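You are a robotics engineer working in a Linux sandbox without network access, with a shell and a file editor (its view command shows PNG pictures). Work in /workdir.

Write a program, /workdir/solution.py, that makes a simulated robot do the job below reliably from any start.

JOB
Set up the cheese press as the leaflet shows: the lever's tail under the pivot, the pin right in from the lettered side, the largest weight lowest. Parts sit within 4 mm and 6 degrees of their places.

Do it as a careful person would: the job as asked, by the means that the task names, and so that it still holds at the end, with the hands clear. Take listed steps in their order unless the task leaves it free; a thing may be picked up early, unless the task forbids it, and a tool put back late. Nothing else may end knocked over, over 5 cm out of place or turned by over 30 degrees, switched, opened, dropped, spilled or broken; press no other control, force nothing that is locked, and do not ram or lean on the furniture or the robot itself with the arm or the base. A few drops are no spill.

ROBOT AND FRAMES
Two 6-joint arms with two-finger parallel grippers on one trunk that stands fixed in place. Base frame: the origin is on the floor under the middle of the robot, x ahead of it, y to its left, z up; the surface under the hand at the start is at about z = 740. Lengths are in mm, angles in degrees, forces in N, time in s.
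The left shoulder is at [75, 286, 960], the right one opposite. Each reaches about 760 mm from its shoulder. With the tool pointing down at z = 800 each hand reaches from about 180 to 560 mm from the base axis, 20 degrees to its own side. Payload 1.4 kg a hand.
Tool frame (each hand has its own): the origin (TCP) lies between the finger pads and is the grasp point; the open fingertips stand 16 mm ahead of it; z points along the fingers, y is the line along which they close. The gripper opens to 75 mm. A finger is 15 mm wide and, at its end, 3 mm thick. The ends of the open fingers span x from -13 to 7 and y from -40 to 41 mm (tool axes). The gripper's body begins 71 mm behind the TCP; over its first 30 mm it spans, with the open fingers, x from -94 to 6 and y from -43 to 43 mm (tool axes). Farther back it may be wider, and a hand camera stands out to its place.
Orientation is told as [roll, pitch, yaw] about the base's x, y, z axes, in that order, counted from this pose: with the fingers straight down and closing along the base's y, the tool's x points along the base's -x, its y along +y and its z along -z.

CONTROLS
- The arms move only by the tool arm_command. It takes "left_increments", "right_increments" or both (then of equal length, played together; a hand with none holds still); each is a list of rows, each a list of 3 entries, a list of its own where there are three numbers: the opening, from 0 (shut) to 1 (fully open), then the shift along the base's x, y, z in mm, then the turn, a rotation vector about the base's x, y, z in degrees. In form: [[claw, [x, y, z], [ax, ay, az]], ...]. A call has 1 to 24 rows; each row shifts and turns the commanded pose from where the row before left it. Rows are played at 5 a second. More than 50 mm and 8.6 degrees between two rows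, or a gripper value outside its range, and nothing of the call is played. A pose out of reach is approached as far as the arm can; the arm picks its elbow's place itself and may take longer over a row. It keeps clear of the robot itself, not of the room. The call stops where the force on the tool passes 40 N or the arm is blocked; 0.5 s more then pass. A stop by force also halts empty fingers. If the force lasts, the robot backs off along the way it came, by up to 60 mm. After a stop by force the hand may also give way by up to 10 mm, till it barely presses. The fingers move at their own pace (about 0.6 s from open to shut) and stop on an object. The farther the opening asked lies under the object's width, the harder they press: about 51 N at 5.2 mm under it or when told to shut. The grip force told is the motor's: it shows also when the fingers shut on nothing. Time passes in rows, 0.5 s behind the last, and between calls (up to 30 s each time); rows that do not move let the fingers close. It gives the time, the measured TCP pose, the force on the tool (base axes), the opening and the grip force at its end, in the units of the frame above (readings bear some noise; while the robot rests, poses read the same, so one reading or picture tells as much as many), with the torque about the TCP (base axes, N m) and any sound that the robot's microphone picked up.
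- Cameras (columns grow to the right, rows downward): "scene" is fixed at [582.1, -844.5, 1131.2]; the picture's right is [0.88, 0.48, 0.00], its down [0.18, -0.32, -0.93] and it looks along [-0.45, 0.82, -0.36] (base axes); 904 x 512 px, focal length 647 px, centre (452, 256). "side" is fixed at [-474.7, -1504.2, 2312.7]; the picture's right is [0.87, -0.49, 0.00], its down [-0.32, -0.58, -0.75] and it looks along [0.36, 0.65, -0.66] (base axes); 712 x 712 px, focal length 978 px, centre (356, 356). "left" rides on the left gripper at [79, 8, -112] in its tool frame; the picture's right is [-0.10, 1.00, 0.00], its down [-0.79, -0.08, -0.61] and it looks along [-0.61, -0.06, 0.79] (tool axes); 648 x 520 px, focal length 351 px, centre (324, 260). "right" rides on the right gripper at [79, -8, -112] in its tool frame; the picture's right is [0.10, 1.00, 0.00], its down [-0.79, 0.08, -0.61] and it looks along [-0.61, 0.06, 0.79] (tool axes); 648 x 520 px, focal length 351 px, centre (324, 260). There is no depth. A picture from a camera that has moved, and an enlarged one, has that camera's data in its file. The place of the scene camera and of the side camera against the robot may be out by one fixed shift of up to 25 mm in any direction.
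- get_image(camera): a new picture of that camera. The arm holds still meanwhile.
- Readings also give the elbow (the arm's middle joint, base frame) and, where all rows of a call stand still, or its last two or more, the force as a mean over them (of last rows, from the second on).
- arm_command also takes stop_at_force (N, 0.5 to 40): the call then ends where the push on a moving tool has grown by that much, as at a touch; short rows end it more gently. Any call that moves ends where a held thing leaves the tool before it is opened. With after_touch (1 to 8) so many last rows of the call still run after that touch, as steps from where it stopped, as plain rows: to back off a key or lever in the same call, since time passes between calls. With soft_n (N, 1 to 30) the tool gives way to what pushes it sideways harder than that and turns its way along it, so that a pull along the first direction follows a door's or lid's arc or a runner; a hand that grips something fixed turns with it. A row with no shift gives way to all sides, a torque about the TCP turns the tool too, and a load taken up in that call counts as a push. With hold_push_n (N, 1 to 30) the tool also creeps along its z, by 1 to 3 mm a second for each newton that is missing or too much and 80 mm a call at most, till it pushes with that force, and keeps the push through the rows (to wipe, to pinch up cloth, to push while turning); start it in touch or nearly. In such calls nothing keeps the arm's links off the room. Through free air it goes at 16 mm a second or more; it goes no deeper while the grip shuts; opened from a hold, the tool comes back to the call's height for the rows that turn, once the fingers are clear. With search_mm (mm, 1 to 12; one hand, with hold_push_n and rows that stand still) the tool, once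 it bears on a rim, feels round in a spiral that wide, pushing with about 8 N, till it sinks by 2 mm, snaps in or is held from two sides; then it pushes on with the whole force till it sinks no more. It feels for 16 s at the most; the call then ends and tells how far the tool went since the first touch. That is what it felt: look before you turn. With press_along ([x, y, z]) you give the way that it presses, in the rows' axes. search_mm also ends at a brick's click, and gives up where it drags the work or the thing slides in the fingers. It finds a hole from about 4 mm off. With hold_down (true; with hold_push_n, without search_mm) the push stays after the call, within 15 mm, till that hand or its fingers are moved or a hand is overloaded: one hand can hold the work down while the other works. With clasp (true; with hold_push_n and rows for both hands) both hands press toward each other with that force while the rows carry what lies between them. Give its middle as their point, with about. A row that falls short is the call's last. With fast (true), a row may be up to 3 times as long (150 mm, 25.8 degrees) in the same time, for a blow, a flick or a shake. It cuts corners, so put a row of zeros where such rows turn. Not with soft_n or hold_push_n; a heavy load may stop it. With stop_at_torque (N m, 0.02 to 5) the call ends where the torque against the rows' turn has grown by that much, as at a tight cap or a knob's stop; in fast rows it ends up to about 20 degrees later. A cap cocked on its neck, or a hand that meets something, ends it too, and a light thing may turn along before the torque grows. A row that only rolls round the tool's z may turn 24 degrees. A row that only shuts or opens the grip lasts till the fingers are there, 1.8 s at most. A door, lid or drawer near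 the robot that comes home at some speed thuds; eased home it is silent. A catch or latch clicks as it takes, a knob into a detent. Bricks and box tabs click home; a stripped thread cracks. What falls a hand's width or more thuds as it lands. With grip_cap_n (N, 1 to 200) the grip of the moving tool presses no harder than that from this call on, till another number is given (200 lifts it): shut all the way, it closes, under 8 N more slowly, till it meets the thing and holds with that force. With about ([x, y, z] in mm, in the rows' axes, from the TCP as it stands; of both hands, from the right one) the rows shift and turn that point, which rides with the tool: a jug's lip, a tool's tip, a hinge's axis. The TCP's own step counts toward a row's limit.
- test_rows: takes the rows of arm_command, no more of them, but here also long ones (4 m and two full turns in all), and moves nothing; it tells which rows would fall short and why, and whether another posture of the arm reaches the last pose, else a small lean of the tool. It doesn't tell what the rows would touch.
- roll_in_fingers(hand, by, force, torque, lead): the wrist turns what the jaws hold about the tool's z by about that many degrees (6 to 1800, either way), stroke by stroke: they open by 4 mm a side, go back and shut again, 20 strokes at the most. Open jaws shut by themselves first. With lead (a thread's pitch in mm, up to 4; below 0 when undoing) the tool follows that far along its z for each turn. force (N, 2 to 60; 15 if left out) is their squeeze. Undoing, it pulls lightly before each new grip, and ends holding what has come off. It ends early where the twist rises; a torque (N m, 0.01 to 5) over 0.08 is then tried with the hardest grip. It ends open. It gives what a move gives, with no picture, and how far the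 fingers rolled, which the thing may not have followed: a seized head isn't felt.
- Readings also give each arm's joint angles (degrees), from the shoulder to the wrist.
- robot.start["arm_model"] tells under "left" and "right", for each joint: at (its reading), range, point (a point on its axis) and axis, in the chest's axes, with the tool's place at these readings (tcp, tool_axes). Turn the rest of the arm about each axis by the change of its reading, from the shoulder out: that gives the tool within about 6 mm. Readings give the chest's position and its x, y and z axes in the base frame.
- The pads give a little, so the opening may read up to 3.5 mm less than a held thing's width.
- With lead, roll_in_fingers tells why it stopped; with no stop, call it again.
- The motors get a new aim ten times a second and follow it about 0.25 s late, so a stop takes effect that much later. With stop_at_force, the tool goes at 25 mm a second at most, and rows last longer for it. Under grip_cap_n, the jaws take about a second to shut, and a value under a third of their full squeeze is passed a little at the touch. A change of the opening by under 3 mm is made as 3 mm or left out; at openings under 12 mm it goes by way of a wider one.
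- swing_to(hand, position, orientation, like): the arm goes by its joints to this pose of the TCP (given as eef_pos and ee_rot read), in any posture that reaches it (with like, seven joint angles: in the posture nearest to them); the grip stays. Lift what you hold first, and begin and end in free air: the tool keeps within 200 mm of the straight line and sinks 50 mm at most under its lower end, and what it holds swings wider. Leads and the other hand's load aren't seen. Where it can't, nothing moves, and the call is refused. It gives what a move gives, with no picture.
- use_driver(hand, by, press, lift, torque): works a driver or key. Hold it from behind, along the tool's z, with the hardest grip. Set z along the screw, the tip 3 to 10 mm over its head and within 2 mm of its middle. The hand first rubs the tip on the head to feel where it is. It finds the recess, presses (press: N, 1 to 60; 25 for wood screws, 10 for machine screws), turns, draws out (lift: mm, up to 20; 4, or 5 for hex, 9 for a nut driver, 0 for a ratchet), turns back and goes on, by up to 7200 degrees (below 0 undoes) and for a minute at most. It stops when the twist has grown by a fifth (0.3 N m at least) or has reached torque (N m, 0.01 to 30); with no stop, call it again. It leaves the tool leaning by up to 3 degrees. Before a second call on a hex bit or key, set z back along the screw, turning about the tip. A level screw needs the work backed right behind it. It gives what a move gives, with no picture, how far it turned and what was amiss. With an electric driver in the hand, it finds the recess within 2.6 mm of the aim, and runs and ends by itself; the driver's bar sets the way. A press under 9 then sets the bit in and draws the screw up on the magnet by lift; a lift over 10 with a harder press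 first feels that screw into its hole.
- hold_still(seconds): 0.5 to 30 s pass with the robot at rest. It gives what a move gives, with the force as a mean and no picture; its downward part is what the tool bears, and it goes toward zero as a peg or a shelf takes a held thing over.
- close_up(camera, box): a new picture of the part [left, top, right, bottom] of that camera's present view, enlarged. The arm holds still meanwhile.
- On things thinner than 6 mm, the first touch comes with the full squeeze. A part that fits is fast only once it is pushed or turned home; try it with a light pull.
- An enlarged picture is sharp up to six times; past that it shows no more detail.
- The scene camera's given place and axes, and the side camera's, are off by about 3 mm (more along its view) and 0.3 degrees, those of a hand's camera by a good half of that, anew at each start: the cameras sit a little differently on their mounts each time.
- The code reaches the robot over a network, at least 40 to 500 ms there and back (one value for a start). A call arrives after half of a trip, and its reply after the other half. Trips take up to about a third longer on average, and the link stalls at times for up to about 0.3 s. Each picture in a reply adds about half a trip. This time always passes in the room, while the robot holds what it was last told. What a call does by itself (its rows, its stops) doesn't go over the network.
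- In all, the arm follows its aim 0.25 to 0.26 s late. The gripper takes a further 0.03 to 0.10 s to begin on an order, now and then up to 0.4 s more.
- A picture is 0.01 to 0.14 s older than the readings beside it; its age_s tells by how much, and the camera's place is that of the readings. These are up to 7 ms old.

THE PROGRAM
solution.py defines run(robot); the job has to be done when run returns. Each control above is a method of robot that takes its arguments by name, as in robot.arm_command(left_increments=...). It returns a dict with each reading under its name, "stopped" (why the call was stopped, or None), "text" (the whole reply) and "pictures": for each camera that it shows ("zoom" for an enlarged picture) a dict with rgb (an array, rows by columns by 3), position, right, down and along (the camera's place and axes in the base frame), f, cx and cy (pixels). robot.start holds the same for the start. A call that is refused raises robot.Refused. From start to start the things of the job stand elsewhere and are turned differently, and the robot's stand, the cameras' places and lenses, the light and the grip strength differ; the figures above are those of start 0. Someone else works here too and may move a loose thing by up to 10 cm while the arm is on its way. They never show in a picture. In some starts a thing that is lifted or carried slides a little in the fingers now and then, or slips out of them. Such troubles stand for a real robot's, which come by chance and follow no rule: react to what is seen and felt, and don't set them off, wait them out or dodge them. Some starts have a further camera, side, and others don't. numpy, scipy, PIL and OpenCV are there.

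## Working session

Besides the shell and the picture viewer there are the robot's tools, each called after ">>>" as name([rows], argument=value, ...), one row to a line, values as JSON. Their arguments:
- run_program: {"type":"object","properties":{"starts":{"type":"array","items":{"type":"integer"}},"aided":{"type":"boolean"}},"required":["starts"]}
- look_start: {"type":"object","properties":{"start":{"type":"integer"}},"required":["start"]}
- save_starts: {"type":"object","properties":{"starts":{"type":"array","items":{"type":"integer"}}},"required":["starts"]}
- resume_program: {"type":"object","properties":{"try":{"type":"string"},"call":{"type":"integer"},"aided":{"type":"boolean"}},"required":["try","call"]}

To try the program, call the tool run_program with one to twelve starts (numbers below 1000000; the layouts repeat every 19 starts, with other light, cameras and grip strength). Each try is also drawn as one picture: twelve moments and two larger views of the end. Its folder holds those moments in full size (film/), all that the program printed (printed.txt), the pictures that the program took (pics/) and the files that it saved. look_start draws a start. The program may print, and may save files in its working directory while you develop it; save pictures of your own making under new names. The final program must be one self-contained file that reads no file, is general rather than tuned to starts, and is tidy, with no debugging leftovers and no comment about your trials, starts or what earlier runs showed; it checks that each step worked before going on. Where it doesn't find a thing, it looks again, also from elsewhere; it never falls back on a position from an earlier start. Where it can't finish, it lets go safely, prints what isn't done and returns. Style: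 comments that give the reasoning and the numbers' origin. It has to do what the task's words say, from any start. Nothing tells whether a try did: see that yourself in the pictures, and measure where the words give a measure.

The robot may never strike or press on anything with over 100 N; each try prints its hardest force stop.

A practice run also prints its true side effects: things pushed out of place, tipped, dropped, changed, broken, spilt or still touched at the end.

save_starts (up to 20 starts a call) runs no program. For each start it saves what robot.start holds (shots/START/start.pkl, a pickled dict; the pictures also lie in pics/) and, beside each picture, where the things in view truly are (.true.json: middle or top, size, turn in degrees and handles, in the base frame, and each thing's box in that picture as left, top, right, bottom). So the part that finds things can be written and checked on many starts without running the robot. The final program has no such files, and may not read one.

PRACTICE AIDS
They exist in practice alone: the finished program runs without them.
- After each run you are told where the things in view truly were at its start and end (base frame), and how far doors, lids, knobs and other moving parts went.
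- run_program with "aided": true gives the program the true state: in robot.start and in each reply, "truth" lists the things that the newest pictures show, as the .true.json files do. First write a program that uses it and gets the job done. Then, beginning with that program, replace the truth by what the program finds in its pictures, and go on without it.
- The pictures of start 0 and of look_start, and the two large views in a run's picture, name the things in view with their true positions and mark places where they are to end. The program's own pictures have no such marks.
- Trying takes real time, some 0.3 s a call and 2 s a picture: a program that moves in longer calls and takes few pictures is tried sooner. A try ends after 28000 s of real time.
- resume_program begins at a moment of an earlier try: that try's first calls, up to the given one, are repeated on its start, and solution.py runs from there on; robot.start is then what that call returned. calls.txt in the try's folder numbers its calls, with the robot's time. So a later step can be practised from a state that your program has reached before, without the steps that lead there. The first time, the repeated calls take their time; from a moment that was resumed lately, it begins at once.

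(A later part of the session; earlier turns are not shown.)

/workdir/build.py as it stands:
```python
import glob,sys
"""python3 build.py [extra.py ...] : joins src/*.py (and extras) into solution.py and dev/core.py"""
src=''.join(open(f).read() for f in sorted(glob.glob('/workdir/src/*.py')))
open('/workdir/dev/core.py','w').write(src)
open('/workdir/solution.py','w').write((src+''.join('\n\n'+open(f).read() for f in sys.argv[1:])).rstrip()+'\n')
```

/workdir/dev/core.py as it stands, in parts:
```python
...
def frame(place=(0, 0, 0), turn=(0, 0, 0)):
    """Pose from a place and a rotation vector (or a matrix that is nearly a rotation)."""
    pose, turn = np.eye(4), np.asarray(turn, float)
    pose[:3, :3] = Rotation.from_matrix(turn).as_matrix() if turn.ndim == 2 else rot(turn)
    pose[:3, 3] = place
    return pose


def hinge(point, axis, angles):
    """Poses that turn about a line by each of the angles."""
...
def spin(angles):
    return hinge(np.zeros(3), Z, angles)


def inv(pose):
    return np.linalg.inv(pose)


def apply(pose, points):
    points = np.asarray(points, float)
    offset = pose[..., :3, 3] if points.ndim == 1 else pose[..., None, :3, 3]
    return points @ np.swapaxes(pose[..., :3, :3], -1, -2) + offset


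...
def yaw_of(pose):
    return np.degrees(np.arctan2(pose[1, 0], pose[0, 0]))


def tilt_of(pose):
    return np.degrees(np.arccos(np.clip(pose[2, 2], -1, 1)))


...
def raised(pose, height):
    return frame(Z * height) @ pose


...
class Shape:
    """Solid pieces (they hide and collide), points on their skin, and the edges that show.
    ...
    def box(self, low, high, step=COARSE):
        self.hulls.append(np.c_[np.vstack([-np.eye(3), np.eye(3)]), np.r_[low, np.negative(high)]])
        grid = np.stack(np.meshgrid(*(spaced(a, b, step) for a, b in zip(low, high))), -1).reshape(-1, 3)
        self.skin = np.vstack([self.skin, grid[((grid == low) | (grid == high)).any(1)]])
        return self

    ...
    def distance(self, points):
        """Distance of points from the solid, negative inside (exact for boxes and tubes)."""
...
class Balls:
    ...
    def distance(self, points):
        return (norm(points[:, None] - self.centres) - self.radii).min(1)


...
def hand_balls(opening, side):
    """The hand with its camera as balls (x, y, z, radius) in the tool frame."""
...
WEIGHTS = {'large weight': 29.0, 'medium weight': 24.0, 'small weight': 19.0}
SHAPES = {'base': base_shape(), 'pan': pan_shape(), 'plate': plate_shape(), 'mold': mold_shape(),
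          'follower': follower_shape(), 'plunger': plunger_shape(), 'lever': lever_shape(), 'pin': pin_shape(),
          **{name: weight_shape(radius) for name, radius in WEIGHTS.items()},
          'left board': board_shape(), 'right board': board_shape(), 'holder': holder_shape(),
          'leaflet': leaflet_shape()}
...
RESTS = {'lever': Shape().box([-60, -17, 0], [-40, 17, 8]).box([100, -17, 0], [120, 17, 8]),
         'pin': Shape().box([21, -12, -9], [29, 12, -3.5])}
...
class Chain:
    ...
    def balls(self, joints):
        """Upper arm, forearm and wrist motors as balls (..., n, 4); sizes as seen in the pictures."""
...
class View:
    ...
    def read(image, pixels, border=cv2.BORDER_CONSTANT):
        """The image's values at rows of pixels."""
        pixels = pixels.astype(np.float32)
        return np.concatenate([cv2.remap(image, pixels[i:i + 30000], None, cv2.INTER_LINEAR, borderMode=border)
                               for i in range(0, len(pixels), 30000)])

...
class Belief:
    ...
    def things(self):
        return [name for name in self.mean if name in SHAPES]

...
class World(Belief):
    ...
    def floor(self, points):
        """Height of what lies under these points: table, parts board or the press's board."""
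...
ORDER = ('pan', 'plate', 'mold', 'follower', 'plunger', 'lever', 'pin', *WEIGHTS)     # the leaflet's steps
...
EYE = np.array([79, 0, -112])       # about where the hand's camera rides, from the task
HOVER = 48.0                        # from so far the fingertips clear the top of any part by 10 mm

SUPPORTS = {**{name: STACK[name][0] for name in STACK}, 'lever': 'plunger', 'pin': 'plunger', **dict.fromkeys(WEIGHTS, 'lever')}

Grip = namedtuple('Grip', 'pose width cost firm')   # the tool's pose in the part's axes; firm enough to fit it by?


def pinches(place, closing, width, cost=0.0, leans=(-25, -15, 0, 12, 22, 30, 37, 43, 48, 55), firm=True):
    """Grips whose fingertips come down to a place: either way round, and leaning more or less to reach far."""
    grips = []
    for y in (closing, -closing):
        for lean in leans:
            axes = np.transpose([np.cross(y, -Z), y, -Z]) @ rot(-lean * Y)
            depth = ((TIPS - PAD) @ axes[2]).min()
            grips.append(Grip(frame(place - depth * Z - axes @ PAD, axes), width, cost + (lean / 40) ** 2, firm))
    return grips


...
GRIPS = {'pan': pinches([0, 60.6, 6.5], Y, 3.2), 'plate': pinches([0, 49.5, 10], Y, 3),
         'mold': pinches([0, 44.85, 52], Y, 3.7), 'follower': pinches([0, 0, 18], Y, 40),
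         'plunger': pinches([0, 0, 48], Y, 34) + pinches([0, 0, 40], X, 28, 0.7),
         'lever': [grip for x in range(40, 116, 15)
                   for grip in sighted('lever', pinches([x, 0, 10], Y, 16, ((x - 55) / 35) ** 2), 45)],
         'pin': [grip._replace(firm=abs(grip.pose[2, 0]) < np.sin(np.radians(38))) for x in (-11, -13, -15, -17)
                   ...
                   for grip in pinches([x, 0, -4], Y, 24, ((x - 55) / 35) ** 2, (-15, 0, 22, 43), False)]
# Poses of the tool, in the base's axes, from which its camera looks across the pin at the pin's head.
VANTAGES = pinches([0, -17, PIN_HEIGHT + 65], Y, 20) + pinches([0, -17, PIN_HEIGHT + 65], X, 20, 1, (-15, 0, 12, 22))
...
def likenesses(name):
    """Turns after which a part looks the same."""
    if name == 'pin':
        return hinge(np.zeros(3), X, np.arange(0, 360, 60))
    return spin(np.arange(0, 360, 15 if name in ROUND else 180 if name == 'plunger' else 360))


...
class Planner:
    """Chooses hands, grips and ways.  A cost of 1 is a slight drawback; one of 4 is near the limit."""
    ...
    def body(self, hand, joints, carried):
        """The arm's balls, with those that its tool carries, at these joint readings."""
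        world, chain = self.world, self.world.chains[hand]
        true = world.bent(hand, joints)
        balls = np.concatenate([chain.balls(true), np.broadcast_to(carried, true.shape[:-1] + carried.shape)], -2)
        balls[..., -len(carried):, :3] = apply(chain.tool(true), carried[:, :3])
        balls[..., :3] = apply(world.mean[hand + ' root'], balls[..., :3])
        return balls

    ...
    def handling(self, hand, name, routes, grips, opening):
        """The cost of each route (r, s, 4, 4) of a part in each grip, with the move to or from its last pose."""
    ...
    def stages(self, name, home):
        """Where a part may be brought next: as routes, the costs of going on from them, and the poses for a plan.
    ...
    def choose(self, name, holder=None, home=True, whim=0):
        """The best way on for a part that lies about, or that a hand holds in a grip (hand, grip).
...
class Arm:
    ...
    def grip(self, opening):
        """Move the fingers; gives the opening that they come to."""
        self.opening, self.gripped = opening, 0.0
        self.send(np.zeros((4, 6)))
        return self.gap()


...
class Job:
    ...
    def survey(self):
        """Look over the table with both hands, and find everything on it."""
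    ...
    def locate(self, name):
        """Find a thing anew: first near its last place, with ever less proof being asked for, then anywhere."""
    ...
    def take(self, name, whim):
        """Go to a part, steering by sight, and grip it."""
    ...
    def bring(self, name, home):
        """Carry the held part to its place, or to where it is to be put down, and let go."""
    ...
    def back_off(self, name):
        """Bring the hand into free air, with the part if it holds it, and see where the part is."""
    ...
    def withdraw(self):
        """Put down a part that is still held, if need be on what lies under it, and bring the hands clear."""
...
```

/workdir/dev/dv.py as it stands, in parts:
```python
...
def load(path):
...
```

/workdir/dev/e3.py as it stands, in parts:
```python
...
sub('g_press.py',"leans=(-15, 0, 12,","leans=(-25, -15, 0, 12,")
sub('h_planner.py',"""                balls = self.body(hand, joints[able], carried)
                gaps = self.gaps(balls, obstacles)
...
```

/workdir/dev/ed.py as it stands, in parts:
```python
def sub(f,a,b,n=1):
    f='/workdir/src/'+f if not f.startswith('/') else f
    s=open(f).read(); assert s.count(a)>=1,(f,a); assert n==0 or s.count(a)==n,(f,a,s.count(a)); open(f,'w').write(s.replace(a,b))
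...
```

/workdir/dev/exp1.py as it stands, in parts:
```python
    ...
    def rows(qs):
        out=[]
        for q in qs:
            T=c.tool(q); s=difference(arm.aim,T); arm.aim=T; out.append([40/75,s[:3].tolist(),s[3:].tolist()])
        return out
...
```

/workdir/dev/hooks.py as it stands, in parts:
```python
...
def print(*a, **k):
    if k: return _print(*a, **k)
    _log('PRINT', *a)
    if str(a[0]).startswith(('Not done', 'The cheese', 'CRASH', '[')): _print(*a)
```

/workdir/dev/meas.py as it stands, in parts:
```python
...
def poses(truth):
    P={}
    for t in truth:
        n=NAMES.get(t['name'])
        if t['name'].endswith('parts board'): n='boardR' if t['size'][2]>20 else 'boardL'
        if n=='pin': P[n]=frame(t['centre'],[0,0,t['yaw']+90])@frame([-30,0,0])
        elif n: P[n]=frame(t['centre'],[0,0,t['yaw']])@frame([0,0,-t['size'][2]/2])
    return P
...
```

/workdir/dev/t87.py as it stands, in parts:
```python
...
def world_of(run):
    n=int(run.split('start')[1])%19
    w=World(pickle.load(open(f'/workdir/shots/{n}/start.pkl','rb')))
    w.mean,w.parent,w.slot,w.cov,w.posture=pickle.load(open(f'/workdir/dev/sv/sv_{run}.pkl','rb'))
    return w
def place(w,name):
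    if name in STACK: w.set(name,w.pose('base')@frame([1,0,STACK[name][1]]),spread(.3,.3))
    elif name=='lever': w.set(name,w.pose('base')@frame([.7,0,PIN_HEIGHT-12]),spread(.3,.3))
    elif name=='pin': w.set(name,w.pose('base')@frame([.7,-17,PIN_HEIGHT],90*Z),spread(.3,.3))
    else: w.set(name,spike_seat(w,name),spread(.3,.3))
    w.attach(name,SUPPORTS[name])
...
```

```bash
cd /workdir; for d in runs/034_* runs/035_*; do echo "$(basename $d) L$(( ${d##*start} % 19 )): $(grep -v 'set up' $d/printed.txt | sort | uniq -c | sed 's/^ *//; s/: the [a-z]* weight/:/; s/: the [a-z]*/:/' | tr '\n' ';' | cut -c1-230)"; done; cd dev; python3 - <<'EOF'
import pickle,glob,numpy as np
np.set_printoptions(suppress=True,precision=1,linewidth=200)
R={}
for f in sorted(glob.glob('sv/*.pkl')):
    m=pickle.load(open(f,'rb'))[0]; n=int(f.split('start')[1][:-4])%19
    R.setdefault(n,[]).append(np.r_[m['left root'][:3,3],m['right root'][:3,3]])
for n in sorted(R): print(n,np.mean(R[n],0),np.ptp(R[n],axis=0),len(R[n]))
EOF
```

```text
034_start1007 L0: 1 medium weight: is not where it was;1 pan: arm stopped short (stopped in row 11 (right hand): the held thing left the tool; the commanded pose is now the measured one);1 pan: arm stopped short (stopped in row 7 (right hand): the 
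034_start1008 L1: 1 mold: arm stopped short (stopped in row 15 (right hand): the held thing left the tool; the commanded pose is now the measured one);1 small weight: arm stopped short (stopped in row 9 (right hand): the held thing left the tool; t
034_start1009 L2: 1 plate: is not where it was;
034_start1010 L3: 1 lever: has slid in the fingers;1 plate: is not where it was;
034_start1011 L4: 1 lever: arm stopped short (stopped in row 14 (right hand): the held thing left the tool; the commanded pose is now the measured one);1 plate: arm stopped short (stopped in row 11 (left hand): the held thing left the tool; the com
034_start1012 L5: 
034_start1013 L6: 1 plate: is not where it was;
034_start1014 L7: 
034_start1015 L8: 1 plate: is not where it was;
034_start1016 L9: 
034_start1017 L10: 
034_start1018 L11: 
035_start1019 L12: 
035_start1020 L13: 
035_start1021 L14: 1 small weight: arm stopped short (stopped in row 9 (right hand): the held thing left the tool; the commanded pose is now the measured one);
035_start1022 L15: 1 large weight: arm stopped short (stopped in row 14 (right hand): the held thing left the tool; the commanded pose is now the measured one);1 pan: is not where it was;
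035_start1023 L16: 1 plate: arm stopped short (stopped in row 6 (left hand): the held thing left the tool; the commanded pose is now the measured one);
035_start1024 L17: 
035_start1025 L18: 
035_start2014 L0: 1 Giving up: would not go to its place;1 Not done: pin, large weight, medium weight, small weight;1 lever: has slid in the fingers;11 pin: no hand can reach the pin and bring it on;2 pin: is not where it was left;
035_start2016 L2: 1 lever: arm stopped short (stopped in row 12 (left hand): the held thing left the tool; the commanded pose is now the measured one);
035_start2017 L3: 
035_start2019 L5: 
035_start2025 L11: 
0 [-12.3   6.7  -9.5  16.6  -1.   -3.1] [3.8 3.4 2.4 3.  4.4 3.4] 9
1 [-2.8  3.4 -3.3  1.5  5.8  1.6] [0. 0. 0. 0. 0. 0.] 1
2 [ 17.1   4.9 -10.7  13.   -0.5  -2.4] [1.4 3.3 2.7 1.5 0.4 0.7] 2
3 [13.6  9.8 -9.1  9.8  1.   0.2] [2.9 3.6 1.7 4.  0.2 0.3] 2
4 [10.   4.4 -7.9 -1.3  0.2 -6.3] [0. 0. 0. 0. 0. 0.] 1
5 [-8.9 -2.5 -4.1  2.  -4.9 -8.8] [1.5 2.3 3.3 2.6 4.2 2.1] 3
6 [10.7  1.6 -5.  17.3 -4.2 -5.9] [5.6 4.3 2.2 2.3 2.1 1.6] 3
7 [ 15.5   7.3 -13.2   8.2  -2.8  -4.3] [1.6 0.7 2.4 1.7 0.4 0.4] 2
8 [15.3  0.2 -7.  15.5 -4.3 -3.9] [0.8 3.7 3.6 2.4 2.8 3.8] 3
9 [-0.7  4.2 -4.3 -2.5  0.7 -4.3] [6.2 2.3 1.  0.5 1.2 2.3] 2
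10 [29.6 -2.  -5.3 10.1 -3.5 -8. ] [0.8 2.4 1.5 6.6 1.9 4.1] 2
11 [-8.9  7.9 -7.4 14.5 -5.4 -0.8] [2.  7.4 2.5 1.2 3.6 0.7] 3
12 [-0.7  1.5 -3.9 13.8 -5.8 -7.2] [1.9 2.5 0.6 5.7 2.3 2.3] 3
13 [-9.5  1.2 -5.6  7.1  2.  -3.6] [1.5 1.3 0.1 1.5 1.4 0.6] 2
14 [-8.9  6.8 -7.4 29.7 12.3 -2.9] [0.2 0.3 0.3 0.7 1.  0.1] 2
15 [12.2  9.3 -8.6 18.8 -0.3 -1.3] [0.7 3.8 0.4 3.8 1.8 3.6] 2
16 [ 1.2  5.  -8.1  6.9 -6.6 -1.8] [2.2 0.  0.6 4.2 1.7 1.9] 2
17 [-0.2  5.1 -9.7 16.8  4.6 -5.9] [0. 0. 0. 0. 0. 0.] 1
18 [ 16.9 -21.3  -9.1  15.2 -20.5  -4.4] [0. 0. 0. 0. 0. 0.] 1
```

```bash
cd /workdir; cp -r src src_bak15pre; cat dev/ed.py; cat > /tmp/e1.py <<'EOF'
from ed import *
sub('h_planner','''        """The arm's balls, with those that its tool carries, at these joint readings."""''','''        """The arm's balls, with those that its tool carries, at these joint readings.

        The ball next to the shoulder is left out: it can come near nothing but the arm's own foot.
        """''')
sub('h_planner','''balls = np.concatenate([chain.balls(true), np.broadcast_to''','''balls = np.concatenate([chain.balls(true)[..., 1:, :], np.broadcast_to''')
sub('g_press','''def pinches(place, closing, width, cost=0.0, leans=(-25, -15, 0, 12, 22, 30, 37, 43, 48, 55), firm=True):''','''def pinches(place, closing, width, cost=0.0, leans=LEANS, firm=True):''')
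sub('g_press','''HOVER = 48.0                        # from so far the fingertips clear the top of any part by 10 mm
''','''HOVER = 48.0                        # from so far the fingertips clear the top of any part by 10 mm
# The hand leans outwards to reach far, and inwards to keep its camera off the robot's beam.  Leaning inwards,
# the fingers' backs come low, so between the beam and a neighbour only a few degrees may be free.
LEANS = (-25, -22, -19, -15, 0, 12, 22, 30, 37, 43, 48, 55)
''')
EOF
cd dev; PYTHONPATH=. python3 /tmp/e1.py; cd ..; python3 build.py; cp final_v14.py solution.py; diff dev/core.py final_v14.py
```

```text
def sub(f,a,b,n=1):
    f='/workdir/src/'+f if not f.startswith('/') else f
    s=open(f).read(); assert s.count(a)>=1,(f,a); assert n==0 or s.count(a)==n,(f,a,s.count(a)); open(f,'w').write(s.replace(a,b))
def cut(f,a,b,new):
    f='/workdir/src/'+f if not f.startswith('/') else f
    s=open(f).read(); i=s.index(a); j=s.index(b,i+1) if b else len(s); open(f,'w').write(s[:i]+new+s[j:])Traceback (most recent call last):
  File "/tmp/e1.py", line 2, in <module>
    sub('h_planner','''        """The arm's balls, with those that its tool carries, at these joint readings."""''','''        """The arm's balls, with those that its tool carries, at these joint readings.
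    ~~~^^^^^^^^^^^^^^^^^^^^^^^^^^^^^^^^^^^^^^^^^^^^^^^^^^^^^^^^^^^^^^^^^^^^^^^^^^^^^^^^^^^^^^^^^^^^^^^^^^^^^^^^^^^^^^^^^^^^^^^^^^^^^^^^^^^^^^^^^^^^^^^^^^^^^^^^^^^^^^^^^^^^^^^^^^^^^^^^^^^^^^^^^^^^^^^^^^^^^^
    
    
            The ball next to the shoulder is left out: it can come near nothing but the arm's own foot.
            ^^^^^^^^^^^^^^^^^^^^^^^^^^^^^^^^^^^^^^^^^^^^^^^^^^^^^^^^^^^^^^^^^^^^^^^^^^^^^^^^^^^^^^^^^^^
            """''')
            ^^^^^^^
  File "/workdir/dev/ed.py", line 3, in sub
    s=open(f).read(); assert s.count(a)>=1,(f,a); assert n==0 or s.count(a)==n,(f,a,s.count(a)); open(f,'w').write(s.replace(a,b))
      ~~~~^^^
FileNotFoundError: [Errno 2] No such file or directory: '/workdir/src/h_planner'
```

```bash
cd /workdir; sed -i "s/'h_planner'/'h_planner.py'/; s/'g_press'/'g_press.py'/" /tmp/e1.py; cd dev; PYTHONPATH=. python3 /tmp/e1.py; cd ..; python3 build.py; cp final_v14.py solution.py; diff dev/core.py final_v14.py; cd dev; cat > t89.py <<'EOF'
"""t89.py SEED N RUN...: a part is moved by up to 100 mm before its turn; is there a plan?"""
from t87 import *
def moved(w,p,name,rng):
    for _ in range(200):
        a=rng.uniform(0,2*np.pi); d=rng.uniform(30,100); pose=w.pose(name)
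        if tilt_of(pose)>4: pose=frame(pose[:3,3],yaw_of(pose)*Z)
        pose=frame([d*np.cos(a),d*np.sin(a),0])@pose@spin(rng.uniform(-30,30))
        skin=apply(pose,SHAPES[name].skin); fl=w.floor(skin[skin[:,2]<skin[:,2].min()+3])
        if np.ptp(fl)>1 or skin[:,0].min()<150: continue
        pose=raised(pose,fl[0]-skin[:,2].min()); skin=apply(pose,SHAPES[name].skin)
        obst=[(SHAPES[n],w.pose(n)) for n in w.things() if n!=name and 'board' not in n]+p.fixtures[1:]
        if min(s.distance(apply(inv(q),skin)).min() for s,q in obst)>8: return pose
if __name__=='__main__':
  rng=np.random.default_rng(int(sys.argv[1]))
  for run in sys.argv[3:]:
    w=world_of(run); p=Planner(w); out=[]; count=0
    p.fixtures+=[(shape,w.pose(name)) for name,shape in RESTS.items() if name in w.mean]
    for name in ORDER:
        home=w.mean[name]
        for k in range(int(sys.argv[2])):
            w.mean[name]=home; pose=moved(w,p,name,rng)
            if pose is None: continue
            w.mean[name]=pose; count+=1
            try: p.choose(name)
            except Failure:
                out.append('%s %s'%(name[:3],pose[:2,3].round())); pickle.dump((run,name,pose),open('/tmp/fails.pkl','ab'))
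        place(w,name)
    print(int(run.split('start')[1])%19,count,'; '.join(out),flush=True)
EOF
export OMP_NUM_THREADS=1; rm -f /tmp/fails.pkl; (python3 t87.py $(cat LA) > /tmp/a.txt 2>&1 &  python3 t87.py $(cat LB) > /tmp/b.txt 2>&1; wait); cat /tmp/a.txt /tmp/b.txt
```

```text
1102,1104d1101
< # The hand leans outwards to reach far, and inwards to keep its camera off the robot's beam.  Leaning inwards,
< # the fingers' backs come low, so between the beam and a neighbour only a few degrees may be free.
< LEANS = (-25, -22, -19, -15, 0, 12, 22, 30, 37, 43, 48, 55)
1111c1108
< def pinches(place, closing, width, cost=0.0, leans=LEANS, firm=True):
---
> def pinches(place, closing, width, cost=0.0, leans=(-25, -15, 0, 12, 22, 30, 37, 43, 48, 55), firm=True):
1359,1362c1356
<         """The arm's balls, with those that its tool carries, at these joint readings.
< 
<         The ball next to the shoulder is left out: it can come near nothing but the arm's own foot.
<         """
---
>         """The arm's balls, with those that its tool carries, at these joint readings."""
1365c1359
<         balls = np.concatenate([chain.balls(true)[..., 1:, :], np.broadcast_to(carried, true.shape[:-1] + carried.shape)], -2)
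---
>         balls = np.concatenate([chain.balls(true), np.broadcast_to(carried, true.shape[:-1] + carried.shape)], -2)
0 pin rR9.8/-22
1 
2 lev lR9.1/-0
3 lev lR9.2/12
4 lev lR8.1/-0; pin rR9.2/-0
5 
6 lev lR7.4/-0; pin rR8.1/-0
7 pin rR8.4/-19
8 pin rR8.4/-19
9 pin rR8.1/-15
10 lar r4.7/55>rR9.0/12; med r4.8/55>rR8.4/12; sma r4.9/55>rR8.3/22
11 lev l7.1/-15>lR7.6/12; pin rR7.6/-15
12 lev lR13.7/12>lR18.3/12
13 
14 pin rR8.1/-15
15 lev lR10.1/-0
16 lev l5.0/30>lR9.0/-0
17 pin rR8.3/-19
18 pin rR8.1/-15
```

```bash
cd /workdir/dev; export OMP_NUM_THREADS=1; (python3 t89.py 1 3 $(cat LA) > /tmp/c.txt 2>&1 &  python3 t89.py 2 3 $(cat LB) > /tmp/d.txt 2>&1; wait); cat /tmp/c.txt /tmp/d.txt
```

```text
0 30 pin [ 172. -480.]
1 29 pin [ 372. -371.]
2 30 
3 30 
4 30 pin [ 398. -420.]
5 30 
6 30 pin [ 352. -381.]
7 30 
8 30 pin [ 175. -382.]
9 30 
10 30 
11 30 
12 30 
13 30 pin [ 322. -393.]; sma [ 687. -223.]
14 30 
15 30 
16 30 
17 30 pin [ 298. -521.]
18 30 pin [ 177. -243.]; pin [ 190. -272.]
```

```bash
cd /workdir/dev; cat > t90.py <<'EOF'
"""t90.py SEED N RUN...: many places of the pin; which kinds of grips can take it?"""
from t89 import *
def yawed(grips,a): return [g._replace(pose=hinge(np.array([-9.,0,0]),Z,a)@g.pose) for g in grips]
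KINDS={'now':GRIPS['pin'],
 'front':[g for x in(-3,-7) for g in pinches([x,0,-6],Y,20.8)],
 'shank':[g for x in(12,20) for g in pinches([x,0,-6],Y,6.8)],
 'y20':[g for a in(-20,20) for g in yawed(pinches([-9,0,-6],Y,24),a)],
 'y40':[g for a in(-41,41) for g in yawed(pinches([-9,0,-6],Y,26),a)],
 'shank30':[g._replace(pose=hinge(np.array([17.,0,0]),Z,a)@g.pose) for a in(-30,30) for g in pinches([17,0,-6],Y,12)],
 'high':[g for x in(-9,-13) for g in pinches([x,0,-2],Y,20.8,0,(-35,-30,-25,-20))],
 'long':pinches([12,0,-6],X,60)}
rng=np.random.default_rng(int(sys.argv[1])); name='pin'; rows=[]
for run in sys.argv[3:]:
    w=world_of(run); p=Planner(w); p.fixtures+=[(shape,w.pose(n)) for n,shape in RESTS.items() if n in w.mean]
    for n in ORDER[:6]: place(w,n)
    home=w.mean[name]
    for k in range(int(sys.argv[2])):
        w.mean[name]=home@frame(); pose=moved(w,p,name,rng)
        if pose is None: continue
        if k%2: 
            w.mean[name]=hinge(apply(home,12*X),Z,rng.uniform(0,360))@home; pose=moved(w,p,name,rng)
            if pose is None: continue
        w.mean[name]=pose; poses=pose@likenesses(name); poses=poses[poses[:,2,2].argmax()][None,None]
        def ok(g): return any(np.isfinite(p.handling(h,name,poses,g,opening_to_take)).any() for h in ('right','left'))
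        if ok(KINDS['now']): rows.append(None); continue
        r=[n for n,g in KINDS.items() if n!='now' and ok(g)]
        keep=p.obstacles; p.obstacles=lambda skip: p.fixtures+[(SHAPES[n],w.pose(n)) for n in w.things() if n!=skip and n not in WEIGHTS]
        if ok(KINDS['now']): r.append('CLEAR')
        p.obstacles=keep; rows.append(r); print(int(run.split('start')[1])%19,pose[:2,3].round(),round(yaw_of(pose)),' '.join(r),flush=True)
print(len(rows),'places',sum(r is not None for r in rows),'blocked')
EOF
export OMP_NUM_THREADS=1; (python3 t90.py 1 10 $(cat LA) > /tmp/c.txt 2>&1 &  python3 t90.py 2 10 $(cat LB) > /tmp/d.txt 2>&1; wait); cat /tmp/c.txt /tmp/d.txt
```

```text
0 [ 181. -478.] -27 shank shank30
0 [ 226. -470.] 1 
0 [ 179. -492.] -65 shank shank30 high
2 [ 406. -482.] 7 shank y40 shank30 long
2 [ 363. -483.] -47 shank y40 shank30 long
7 [ 195. -364.] 24 high
7 [ 173. -471.] -17 shank30 high
7 [ 288. -480.] -18 shank shank30 long
8 [ 198. -396.] -9 high
8 [ 174. -443.] 44 
100 places 10 blocked
10 [ 289. -338.] -89 long
14 [ 290. -493.] 3 shank y40 shank30 long
15 [ 346. -416.] -77 
15 [ 435. -530.] 1 shank shank30 long
16 [ 405. -488.] -7 front shank y40 shank30 high long
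17 [ 167. -478.] -105 shank30 long
17 [ 178. -444.] 12 
18 [ 174. -321.] -15 
18 [ 197. -282.] -18 high
18 [ 234. -349.] -18 front shank y20 y40 shank30 high long
18 [ 192. -275.] 1 high
18 [ 208. -270.] -71 
90 places 12 blocked
```

```bash
cd /workdir/dev; cat > t91.py <<'EOF'
from dv import *
head=Shape().box([-18,-10.4,-9],[0,10.4,9]); b=hand_balls(6.8,1)
for x in (14,18,22,26):
    print(x,' '.join('%s%.0f:%.1f'%('+' if g.pose[0,0]>0 else '-',np.degrees(np.arcsin(-g.pose[2,0])),(head.distance(apply(g.pose,b[:,:3]))-b[:,3]).min()) for g in pinches([x,0,-6],Y,6.8)))
EOF
python3 t91.py; cat ../src/i_arm.py
```

```text
14 --25:5.0 --22:5.2 --19:5.3 --15:5.5 --0:5.9 -12:4.3 -22:2.4 -30:0.9 -37:-0.3 -43:-1.0 -48:-1.4 -55:-2.6 +-25:-6.4 +-22:-5.3 +-19:-4.3 +-15:-3.4 +-0:-2.0 +12:1.2 +22:3.8 +30:4.7 +37:5.8 +43:6.1 +48:6.0 +55:6.0
18 --25:9.0 --22:9.2 --19:9.3 --15:9.5 --0:9.9 -12:7.8 -22:6.0 -30:4.6 -37:3.2 -43:1.4 -48:-0.2 -55:-2.6 +-25:-5.5 +-22:-5.3 +-19:-4.3 +-15:-3.0 +-0:1.3 +12:4.4 +22:7.4 +30:8.7 +37:9.7 +43:10.1 +48:10.0 +55:10.0
22 --25:13.0 --22:13.2 --19:13.3 --15:13.5 --0:13.9 -12:11.7 -22:9.8 -30:7.7 -37:5.6 -43:3.8 -48:2.4 -55:0.9 +-25:-3.1 +-22:-1.7 +-19:-1.0 +-15:-0.5 +-0:3.4 +12:8.1 +22:10.9 +30:12.7 +37:13.7 +43:14.1 +48:14.0 +55:14.0
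26 --25:17.0 --22:17.2 --19:17.3 --15:17.5 --0:17.9 -12:15.6 -22:13.2 -30:10.9 -37:8.9 -43:6.9 -48:4.7 -55:1.4 +-25:-3.1 +-22:-1.7 +-19:-0.3 +-15:1.4 +-0:6.8 +12:11.7 +22:14.6 +30:16.7 +37:17.6 +43:18.1 +48:18.0 +55:18.0
# ------------------------------------------------------------------------------------------ motion

class Arm:
    """Moves one arm.

    The tool rests some millimetres off its aim and strays by about half a millimetre with each move.
    So every move is a change from the present readings, and a fine one is repeated until it is good.
    """
    QUICK, GENTLE = 34.0, 6.0   # greatest steps of a row, in mm; 5.5 mm count as a degree, as in a row's limits

    def __init__(self, robot, world, hand):
        self.robot, self.world, self.hand = robot, world, hand
        self.opening = 75.0     # what the fingers are told
        self.gripped = 0.0      # what they read when they took hold of a part
        self.force = ORIGIN     # on the tool, as last read

    def gap(self):
        return self.world.posture[self.hand][1]

    def holds(self):
        """Whether the fingers still stand about as far apart as when they took hold."""
        return self.gap() > 0.8 * self.gripped - 1.5

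    def send(self, steps, **options):
        rows = [[self.opening / 75, step[:3].tolist(), step[3:].tolist()] for step in np.array(steps)]
        try:
            reply = self.robot.arm_command(**{self.hand + '_increments': rows}, **options)
        except self.robot.Refused as refusal:
            raise Failure(f'the {self.hand} arm refuses to move ({refusal})')
        short = any('out of reach' in key for key in reply)
        if short:
            self.recall(reply)
        self.world.assume(self.world.posture_of(reply))
        self.force = np.array(reply[self.hand + '_wrist_force'])
        if short or reply['stopped']:
            raise Failure(f"the {self.hand} arm stopped short ({reply['stopped'] or 'out of reach'})")
        if not self.holds():
            raise Failure(f'the {self.hand} hand has lost its hold')

    def recall(self, reply):
        """Bring an aim that is out of reach back to the tool; otherwise each later call would end at its first row."""
        place, turn, joints = (list(reply[self.hand + key]) for key in ('_eef_pos', '_ee_rot', '_joint angles'))
        try:
            reply.update(self.robot.swing_to(hand=self.hand, position=place, orientation=turn, like=joints))
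        except self.robot.Refused as refusal:
            print(f'The {self.hand} arm stays at its limit: {refusal}')

    def follow(self, legs, pace):
        """Go along lines of joint readings, easing in and out of each, and let the arm come to rest."""
        def steps_of(joints):
            tools = self.world.chains[self.hand].tool(joints)
            return np.array([difference(a, b) for a, b in zip(tools, tools[1:])])

        calls = [[]]
        for leg in legs:
            steps = steps_of(leg)
            rows = np.pi / 2 * len(steps) * max(norm(steps[:, :3]).max(), 5.5 * norm(steps[:, 3:]).max()) / pace
            pieces = int(rows // 19) + 1    # a call has 24 rows at the most
            eased = (1 - np.cos(np.linspace(0, np.pi, int(rows / pieces) + 3))) / 2
            for piece in range(pieces if rows > 0.01 else 0):
                shares = (piece + eased) / pieces * len(steps)
                if len(calls[-1]) + len(eased) > 22:
                    calls.append([])
                calls[-1].extend(steps_of(np.transpose([np.interp(shares, range(len(leg)), joint) for joint in leg.T])))
        calls[-1].extend(np.zeros((2, 6)))
        for steps in calls:
            self.send(steps)

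    def travel(self, way):
        self.follow([np.linspace(a, b, 5) for a, b in zip(way, way[1:])], self.QUICK)

    def glide(self, tool):
        """Move the tool gently in a straight line, as far as the joints allow."""
        chain = self.world.chains[self.hand]
        line = np.array([between(self.world.pose(self.hand), tool, share) for share in np.linspace(0, 1, 7)])
        self.follow([self.world.joints_for(self.hand, line)[0].clip(chain.low + 1, chain.high - 1)], self.GENTLE)

    def lower(self):
        """Go straight down until what is held touches something."""
        with suppress(Failure):
            self.send([np.r_[-15 * Z, ORIGIN]] * 24, stop_at_force=10)

    def grip(self, opening):
        """Move the fingers; gives the opening that they come to."""
        self.opening, self.gripped = opening, 0.0
        self.send(np.zeros((4, 6)))
        return self.gap()
```

```bash
cd /workdir/dev; python3 - <<'EOF'
s=open('t90.py').read(); i=s.index("KINDS="); j=s.index("rng=np")
s=s[:i]+'''KINDS={'now':GRIPS['pin'],
 'l29':[g for x in(-11,-13,-15,-17) for g in pinches([x,0,-6],Y,20.8,0,(-29,))],
 'l32':[g for x in(-11,-13,-15,-17) for g in pinches([x,0,-6],Y,20.8,0,(-32,))],
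 's26':pinches([26,0,-6],Y,6.8,0,(-15,0,22,43)),
 's18':pinches([18,0,-6],Y,6.8,0,(-29,-25,-19,-15,0,12,22,37))[:8],
 'high':[g for x in(-9,-13) for g in pinches([x,0,-3.5],Y,20.8,0,(-35,-30,-25,-20))],
 'long':pinches([12,0,-6],X,60)}
'''+s[j:]
open('t90.py','w').write(s)
EOF
export OMP_NUM_THREADS=1; (python3 t90.py 1 10 $(cat LA) > /tmp/c.txt 2>&1 &  python3 t90.py 2 10 $(cat LB) > /tmp/d.txt 2>&1; wait); cat /tmp/c.txt /tmp/d.txt
```

```text
0 [ 181. -478.] -27 s18
0 [ 226. -470.] 1 
0 [ 179. -492.] -65 l29 l32 s18 high
2 [ 406. -482.] 7 s26 s18 long
2 [ 363. -483.] -47 s26 s18 long
7 [ 195. -364.] 24 high
7 [ 173. -471.] -17 l29 s18 high
7 [ 288. -480.] -18 s26 s18 long
8 [ 198. -396.] -9 high
8 [ 174. -443.] 44 
100 places 10 blocked
10 [ 289. -338.] -89 long
14 [ 290. -493.] 3 s26 s18 long
15 [ 346. -416.] -77 
15 [ 435. -530.] 1 s26 s18 long
16 [ 405. -488.] -7 s26 s18 long
17 [ 167. -478.] -105 s18 long
17 [ 178. -444.] 12 
18 [ 174. -321.] -15 s18
18 [ 197. -282.] -18 
18 [ 234. -349.] -18 s26 s18 high long
18 [ 192. -275.] 1 high
18 [ 208. -270.] -71 
90 places 12 blocked
```

```bash
cd /workdir/dev; cat > /tmp/e2.py <<'EOF'
from ed import *
sub('g_press.py','''# Poses of the tool, in the base's axes, from which its camera looks across''','''# A pin whose head is hemmed in is moved by its shank, with the fingers' backs turned away from the head.
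GRIPS['pin'] += [grip for grip in pinches([18, 0, -6], Y, 6.8, 6, (-29, -22, -15, 0, 22, 37), False) if grip.pose[1, 1] > 0]
# Poses of the tool, in the base's axes, from which its camera looks across''')
EOF
PYTHONPATH=. python3 /tmp/e2.py; cat > shank.py <<'EOF'

# ---- dev only: move the pin by its head, then by its shank, then by its head
def _shank(robot):
    job = Job(robot); job.survey(); every = list(GRIPS['pin']); stages = Planner.stages
    Planner.stages = lambda s, n, home: stages(s, n, False)
    choose = Planner.choose
    Planner.choose = lambda s, n, holder=None, home=True, whim=0: choose(s, n, holder, False, whim)
    for grips in (every, every[-6:], every, every[-6:], every):
        GRIPS['pin'] = grips
        for attempt in range(3):
            try:
                job.back_off('pin')
                if 'pin' in job.lost: job.locate('pin')
                if not job.held: job.take('pin', whim=2 * attempt); job.back_off('pin')
                job.bring('pin', home=False); job.back_off('pin'); break
            except Failure as e: print('pin:', e); job.close = True
    job.withdraw()
_run = _shank
EOF
cd ..; python3 build.py dev/hooks.py dev/shank.py; cd dev; python3 -c "
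from core import *
for g in GRIPS['pin'][-6:]: print(g.pose[0,0].round(2), apply(g.pose,EYE).round(), g.cost)"
```

```text
-0.87 [  6.   0. 147.] 6.525625
-0.93 [-12.   0. 144.] 6.3025
-0.97 [-29.   0. 139.] 6.140625
-1.0 [-63.   0. 122.] 6.0
-0.93 [-102.    0.   85.] 6.3025
-0.8 [-120.    0.   52.] 6.855625
```

>>> run_program(starts=[2014,3009,3012], aided=true)

```text
start 2014: the program ran to its end; ended at 479 s after 215 calls; force stops 0; side effects: none; picture: runs/037_start2014/film.png
truly, at the start (base frame, mm): cheese press base middle [330.0, -42.0, 832.0], turned -87.0 degrees; whey pan middle [222.0, 231.0, 759.0], turned -88.0 degrees; draining plate middle [376.0, 237.0, 760.0], turned -88.0 degrees; cheese mold middle [213.0, -296.0, 784.0], turned -32.0 degrees; curd follower middle [335.0, -305.0, 768.0], turned -90.0 degrees; forked plunger middle [420.0, -305.0, 788.0], turned -90.0 degrees; press lever middle [292.0, 349.0, 787.0], turned 2.0 degrees; plunger pin middle [207.0, -417.0, 759.0], turned -90.0 degrees; large iron weight middle [285.0, -417.0, 757.0], turned -90.0 degrees; medium iron weight middle [355.0, -417.0, 757.0], turned -90.0 degrees; small iron weight middle [459.0, -382.0, 756.0], turned 131.0 degrees; cheese press parts board middle [305.0, -355.0, 752.0], turned -90.0 degrees; cheese press parts board middle [295.0, 264.0, 749.0], turned -88.0 degrees; cheese press leaflet middle [581.0, -13.0, 873.0], turned -90.0 degrees; blue t-shirt middle [485.0, -616.0, 768.0], its own corners (two of the hem, then the upper outer ends) [[422.0, -598.0, 742.0], [451.0, -685.0, 742.0], [481.0, -712.0, 741.0], [441.0, -534.0, 741.0]], the middle of its top edge [585.0, -637.0, 742.0], 20% lying open
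truly, at the end (base frame, mm): cheese press base middle [330.0, -42.0, 832.0], turned -87.0 degrees; whey pan middle [222.0, 231.0, 759.0], turned -88.0 degrees; draining plate middle [376.0, 237.0, 760.0], turned -88.0 degrees; cheese mold middle [214.0, -292.0, 784.0], turned -33.0 degrees; curd follower middle [336.0, -303.0, 768.0], turned -91.0 degrees; forked plunger middle [422.0, -304.0, 788.0], turned -91.0 degrees; press lever middle [292.0, 349.0, 787.0], turned 2.0 degrees; plunger pin middle [364.0, -165.0, 771.0], turned 30.0 degrees; large iron weight middle [284.0, -414.0, 757.0], turned -91.0 degrees; medium iron weight middle [354.0, -415.0, 757.0], turned -91.0 degrees; small iron weight middle [460.0, -382.0, 755.0], turned 131.0 degrees; cheese press parts board middle [306.0, -351.0, 752.0], turned -91.0 degrees; cheese press parts board middle [295.0, 264.0, 749.0], turned -88.0 degrees; blue t-shirt middle [485.0, -616.0, 768.0], its own corners (two of the hem, then the upper outer ends) [[422.0, -598.0, 742.0], [451.0, -685.0, 742.0], [481.0, -712.0, 741.0], [441.0, -534.0, 741.0]], the middle of its top edge [585.0, -637.0, 742.0], 20% lying open

start 3009: the program ran to its end; ended at 317 s after 152 calls; force stops 0; side effects: none; picture: runs/037_start3009/film.png
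truly, at the start (base frame, mm): cheese press base middle [357.0, -66.0, 832.0], turned -91.0 degrees; whey pan middle [258.0, 232.0, 759.0], turned -94.0 degrees; draining plate middle [413.0, 221.0, 760.0], turned -94.0 degrees; cheese mold middle [270.0, -310.0, 784.0], turned -90.0 degrees; curd follower middle [408.0, -308.0, 768.0], turned 4.0 degrees; forked plunger middle [487.0, -340.0, 788.0], turned -137.0 degrees; press lever middle [341.0, 341.0, 787.0], turned -4.0 degrees; plunger pin middle [257.0, -417.0, 759.0], turned -90.0 degrees; large iron weight middle [335.0, -417.0, 757.0], turned -90.0 degrees; medium iron weight middle [405.0, -417.0, 757.0], turned -90.0 degrees; small iron weight middle [489.0, -425.0, 757.0], turned 147.0 degrees; cheese press parts board middle [355.0, -355.0, 752.0], turned -90.0 degrees; cheese press parts board middle [335.0, 256.0, 749.0], turned -94.0 degrees; cheese press leaflet middle [625.0, -82.0, 873.0], turned -90.0 degrees
truly, at the end (base frame, mm): cheese press base middle [357.0, -66.0, 832.0], turned -91.0 degrees; whey pan middle [258.0, 232.0, 759.0], turned -94.0 degrees; draining plate middle [413.0, 221.0, 760.0], turned -94.0 degrees; cheese mold middle [270.0, -310.0, 784.0], turned -90.0 degrees; curd follower middle [408.0, -308.0, 768.0], turned 3.0 degrees; forked plunger middle [487.0, -340.0, 788.0], turned -137.0 degrees; press lever middle [341.0, 341.0, 787.0], turned -4.0 degrees; plunger pin middle [236.0, -404.0, 759.0], turned -170.0 degrees; large iron weight middle [335.0, -417.0, 757.0], turned -90.0 degrees; medium iron weight middle [405.0, -417.0, 757.0], turned -90.0 degrees; small iron weight middle [489.0, -425.0, 757.0], turned 147.0 degrees; cheese press parts board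 middle [355.0, -355.0, 752.0], turned -90.0 degrees; cheese press parts board middle [335.0, 256.0, 749.0], turned -94.0 degrees; blue t-shirt middle [535.0, -616.0, 768.0], its own corners (two of the hem, then the upper outer ends) [[472.0, -598.0, 742.0], [501.0, -685.0, 742.0], [531.0, -712.0, 741.0], [491.0, -534.0, 741.0]], the middle of its top edge [635.0, -637.0, 742.0], 20% lying open

start 3012: the program ran to its end; ended at 339 s after 131 calls; force stops 0; side effects: none; picture: runs/037_start3012/film.png
truly, at the start (base frame, mm): cheese press base middle [437.0, 97.0, 832.0], turned 5.0 degrees; whey pan middle [362.0, 285.0, 759.0], turned -90.0 degrees; draining plate middle [518.0, 327.0, 760.0], turned -85.0 degrees; cheese mold middle [333.0, -193.0, 784.0], turned -60.0 degrees; curd follower middle [485.0, -205.0, 768.0], turned -90.0 degrees; forked plunger middle [570.0, -205.0, 788.0], turned -90.0 degrees; press lever middle [428.0, 435.0, 787.0], turned 5.0 degrees; plunger pin middle [357.0, -317.0, 759.0], turned -90.0 degrees; large iron weight middle [435.0, -317.0, 757.0], turned -90.0 degrees; medium iron weight middle [505.0, -317.0, 757.0], turned -90.0 degrees; small iron weight middle [595.0, -269.0, 757.0], turned 168.0 degrees; cheese press parts board middle [436.0, 351.0, 749.0], turned -85.0 degrees; cheese press parts board middle [455.0, -255.0, 752.0], turned -90.0 degrees; blue t-shirt middle [635.0, -516.0, 768.0], its own corners (two of the hem, then the upper outer ends) [[572.0, -498.0, 742.0], [601.0, -585.0, 742.0], [631.0, -612.0, 741.0], [591.0, -434.0, 741.0]], the middle of its top edge [735.0, -537.0, 742.0], 20% lying open; cheese press leaflet middle [720.0, 13.0, 873.0], turned -90.0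 degrees
truly, at the end (base frame, mm): cheese press base middle [437.0, 97.0, 832.0], turned 5.0 degrees; whey pan middle [362.0, 285.0, 759.0], turned -90.0 degrees; draining plate middle [518.0, 327.0, 760.0], turned -85.0 degrees; cheese mold middle [333.0, -193.0, 784.0], turned -60.0 degrees; curd follower middle [485.0, -205.0, 768.0], turned -90.0 degrees; forked plunger middle [570.0, -205.0, 788.0], turned -90.0 degrees; press lever middle [428.0, 435.0, 787.0], turned 5.0 degrees; plunger pin middle [421.0, -236.0, 759.0], turned -30.0 degrees; large iron weight middle [435.0, -317.0, 757.0], turned -90.0 degrees; medium iron weight middle [505.0, -317.0, 757.0], turned -90.0 degrees; small iron weight middle [595.0, -269.0, 757.0], turned 168.0 degrees; cheese press parts board middle [436.0, 351.0, 749.0], turned -85.0 degrees; cheese press parts board middle [455.0, -255.0, 752.0], turned -90.0 degrees; blue t-shirt middle [635.0, -516.0, 768.0], its own corners (two of the hem, then the upper outer ends) [[572.0, -498.0, 742.0], [601.0, -585.0, 742.0], [631.0, -612.0, 741.0], [591.0, -434.0, 741.0]], the middle of its top edge [735.0, -537.0, 742.0], 20% lying open
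```

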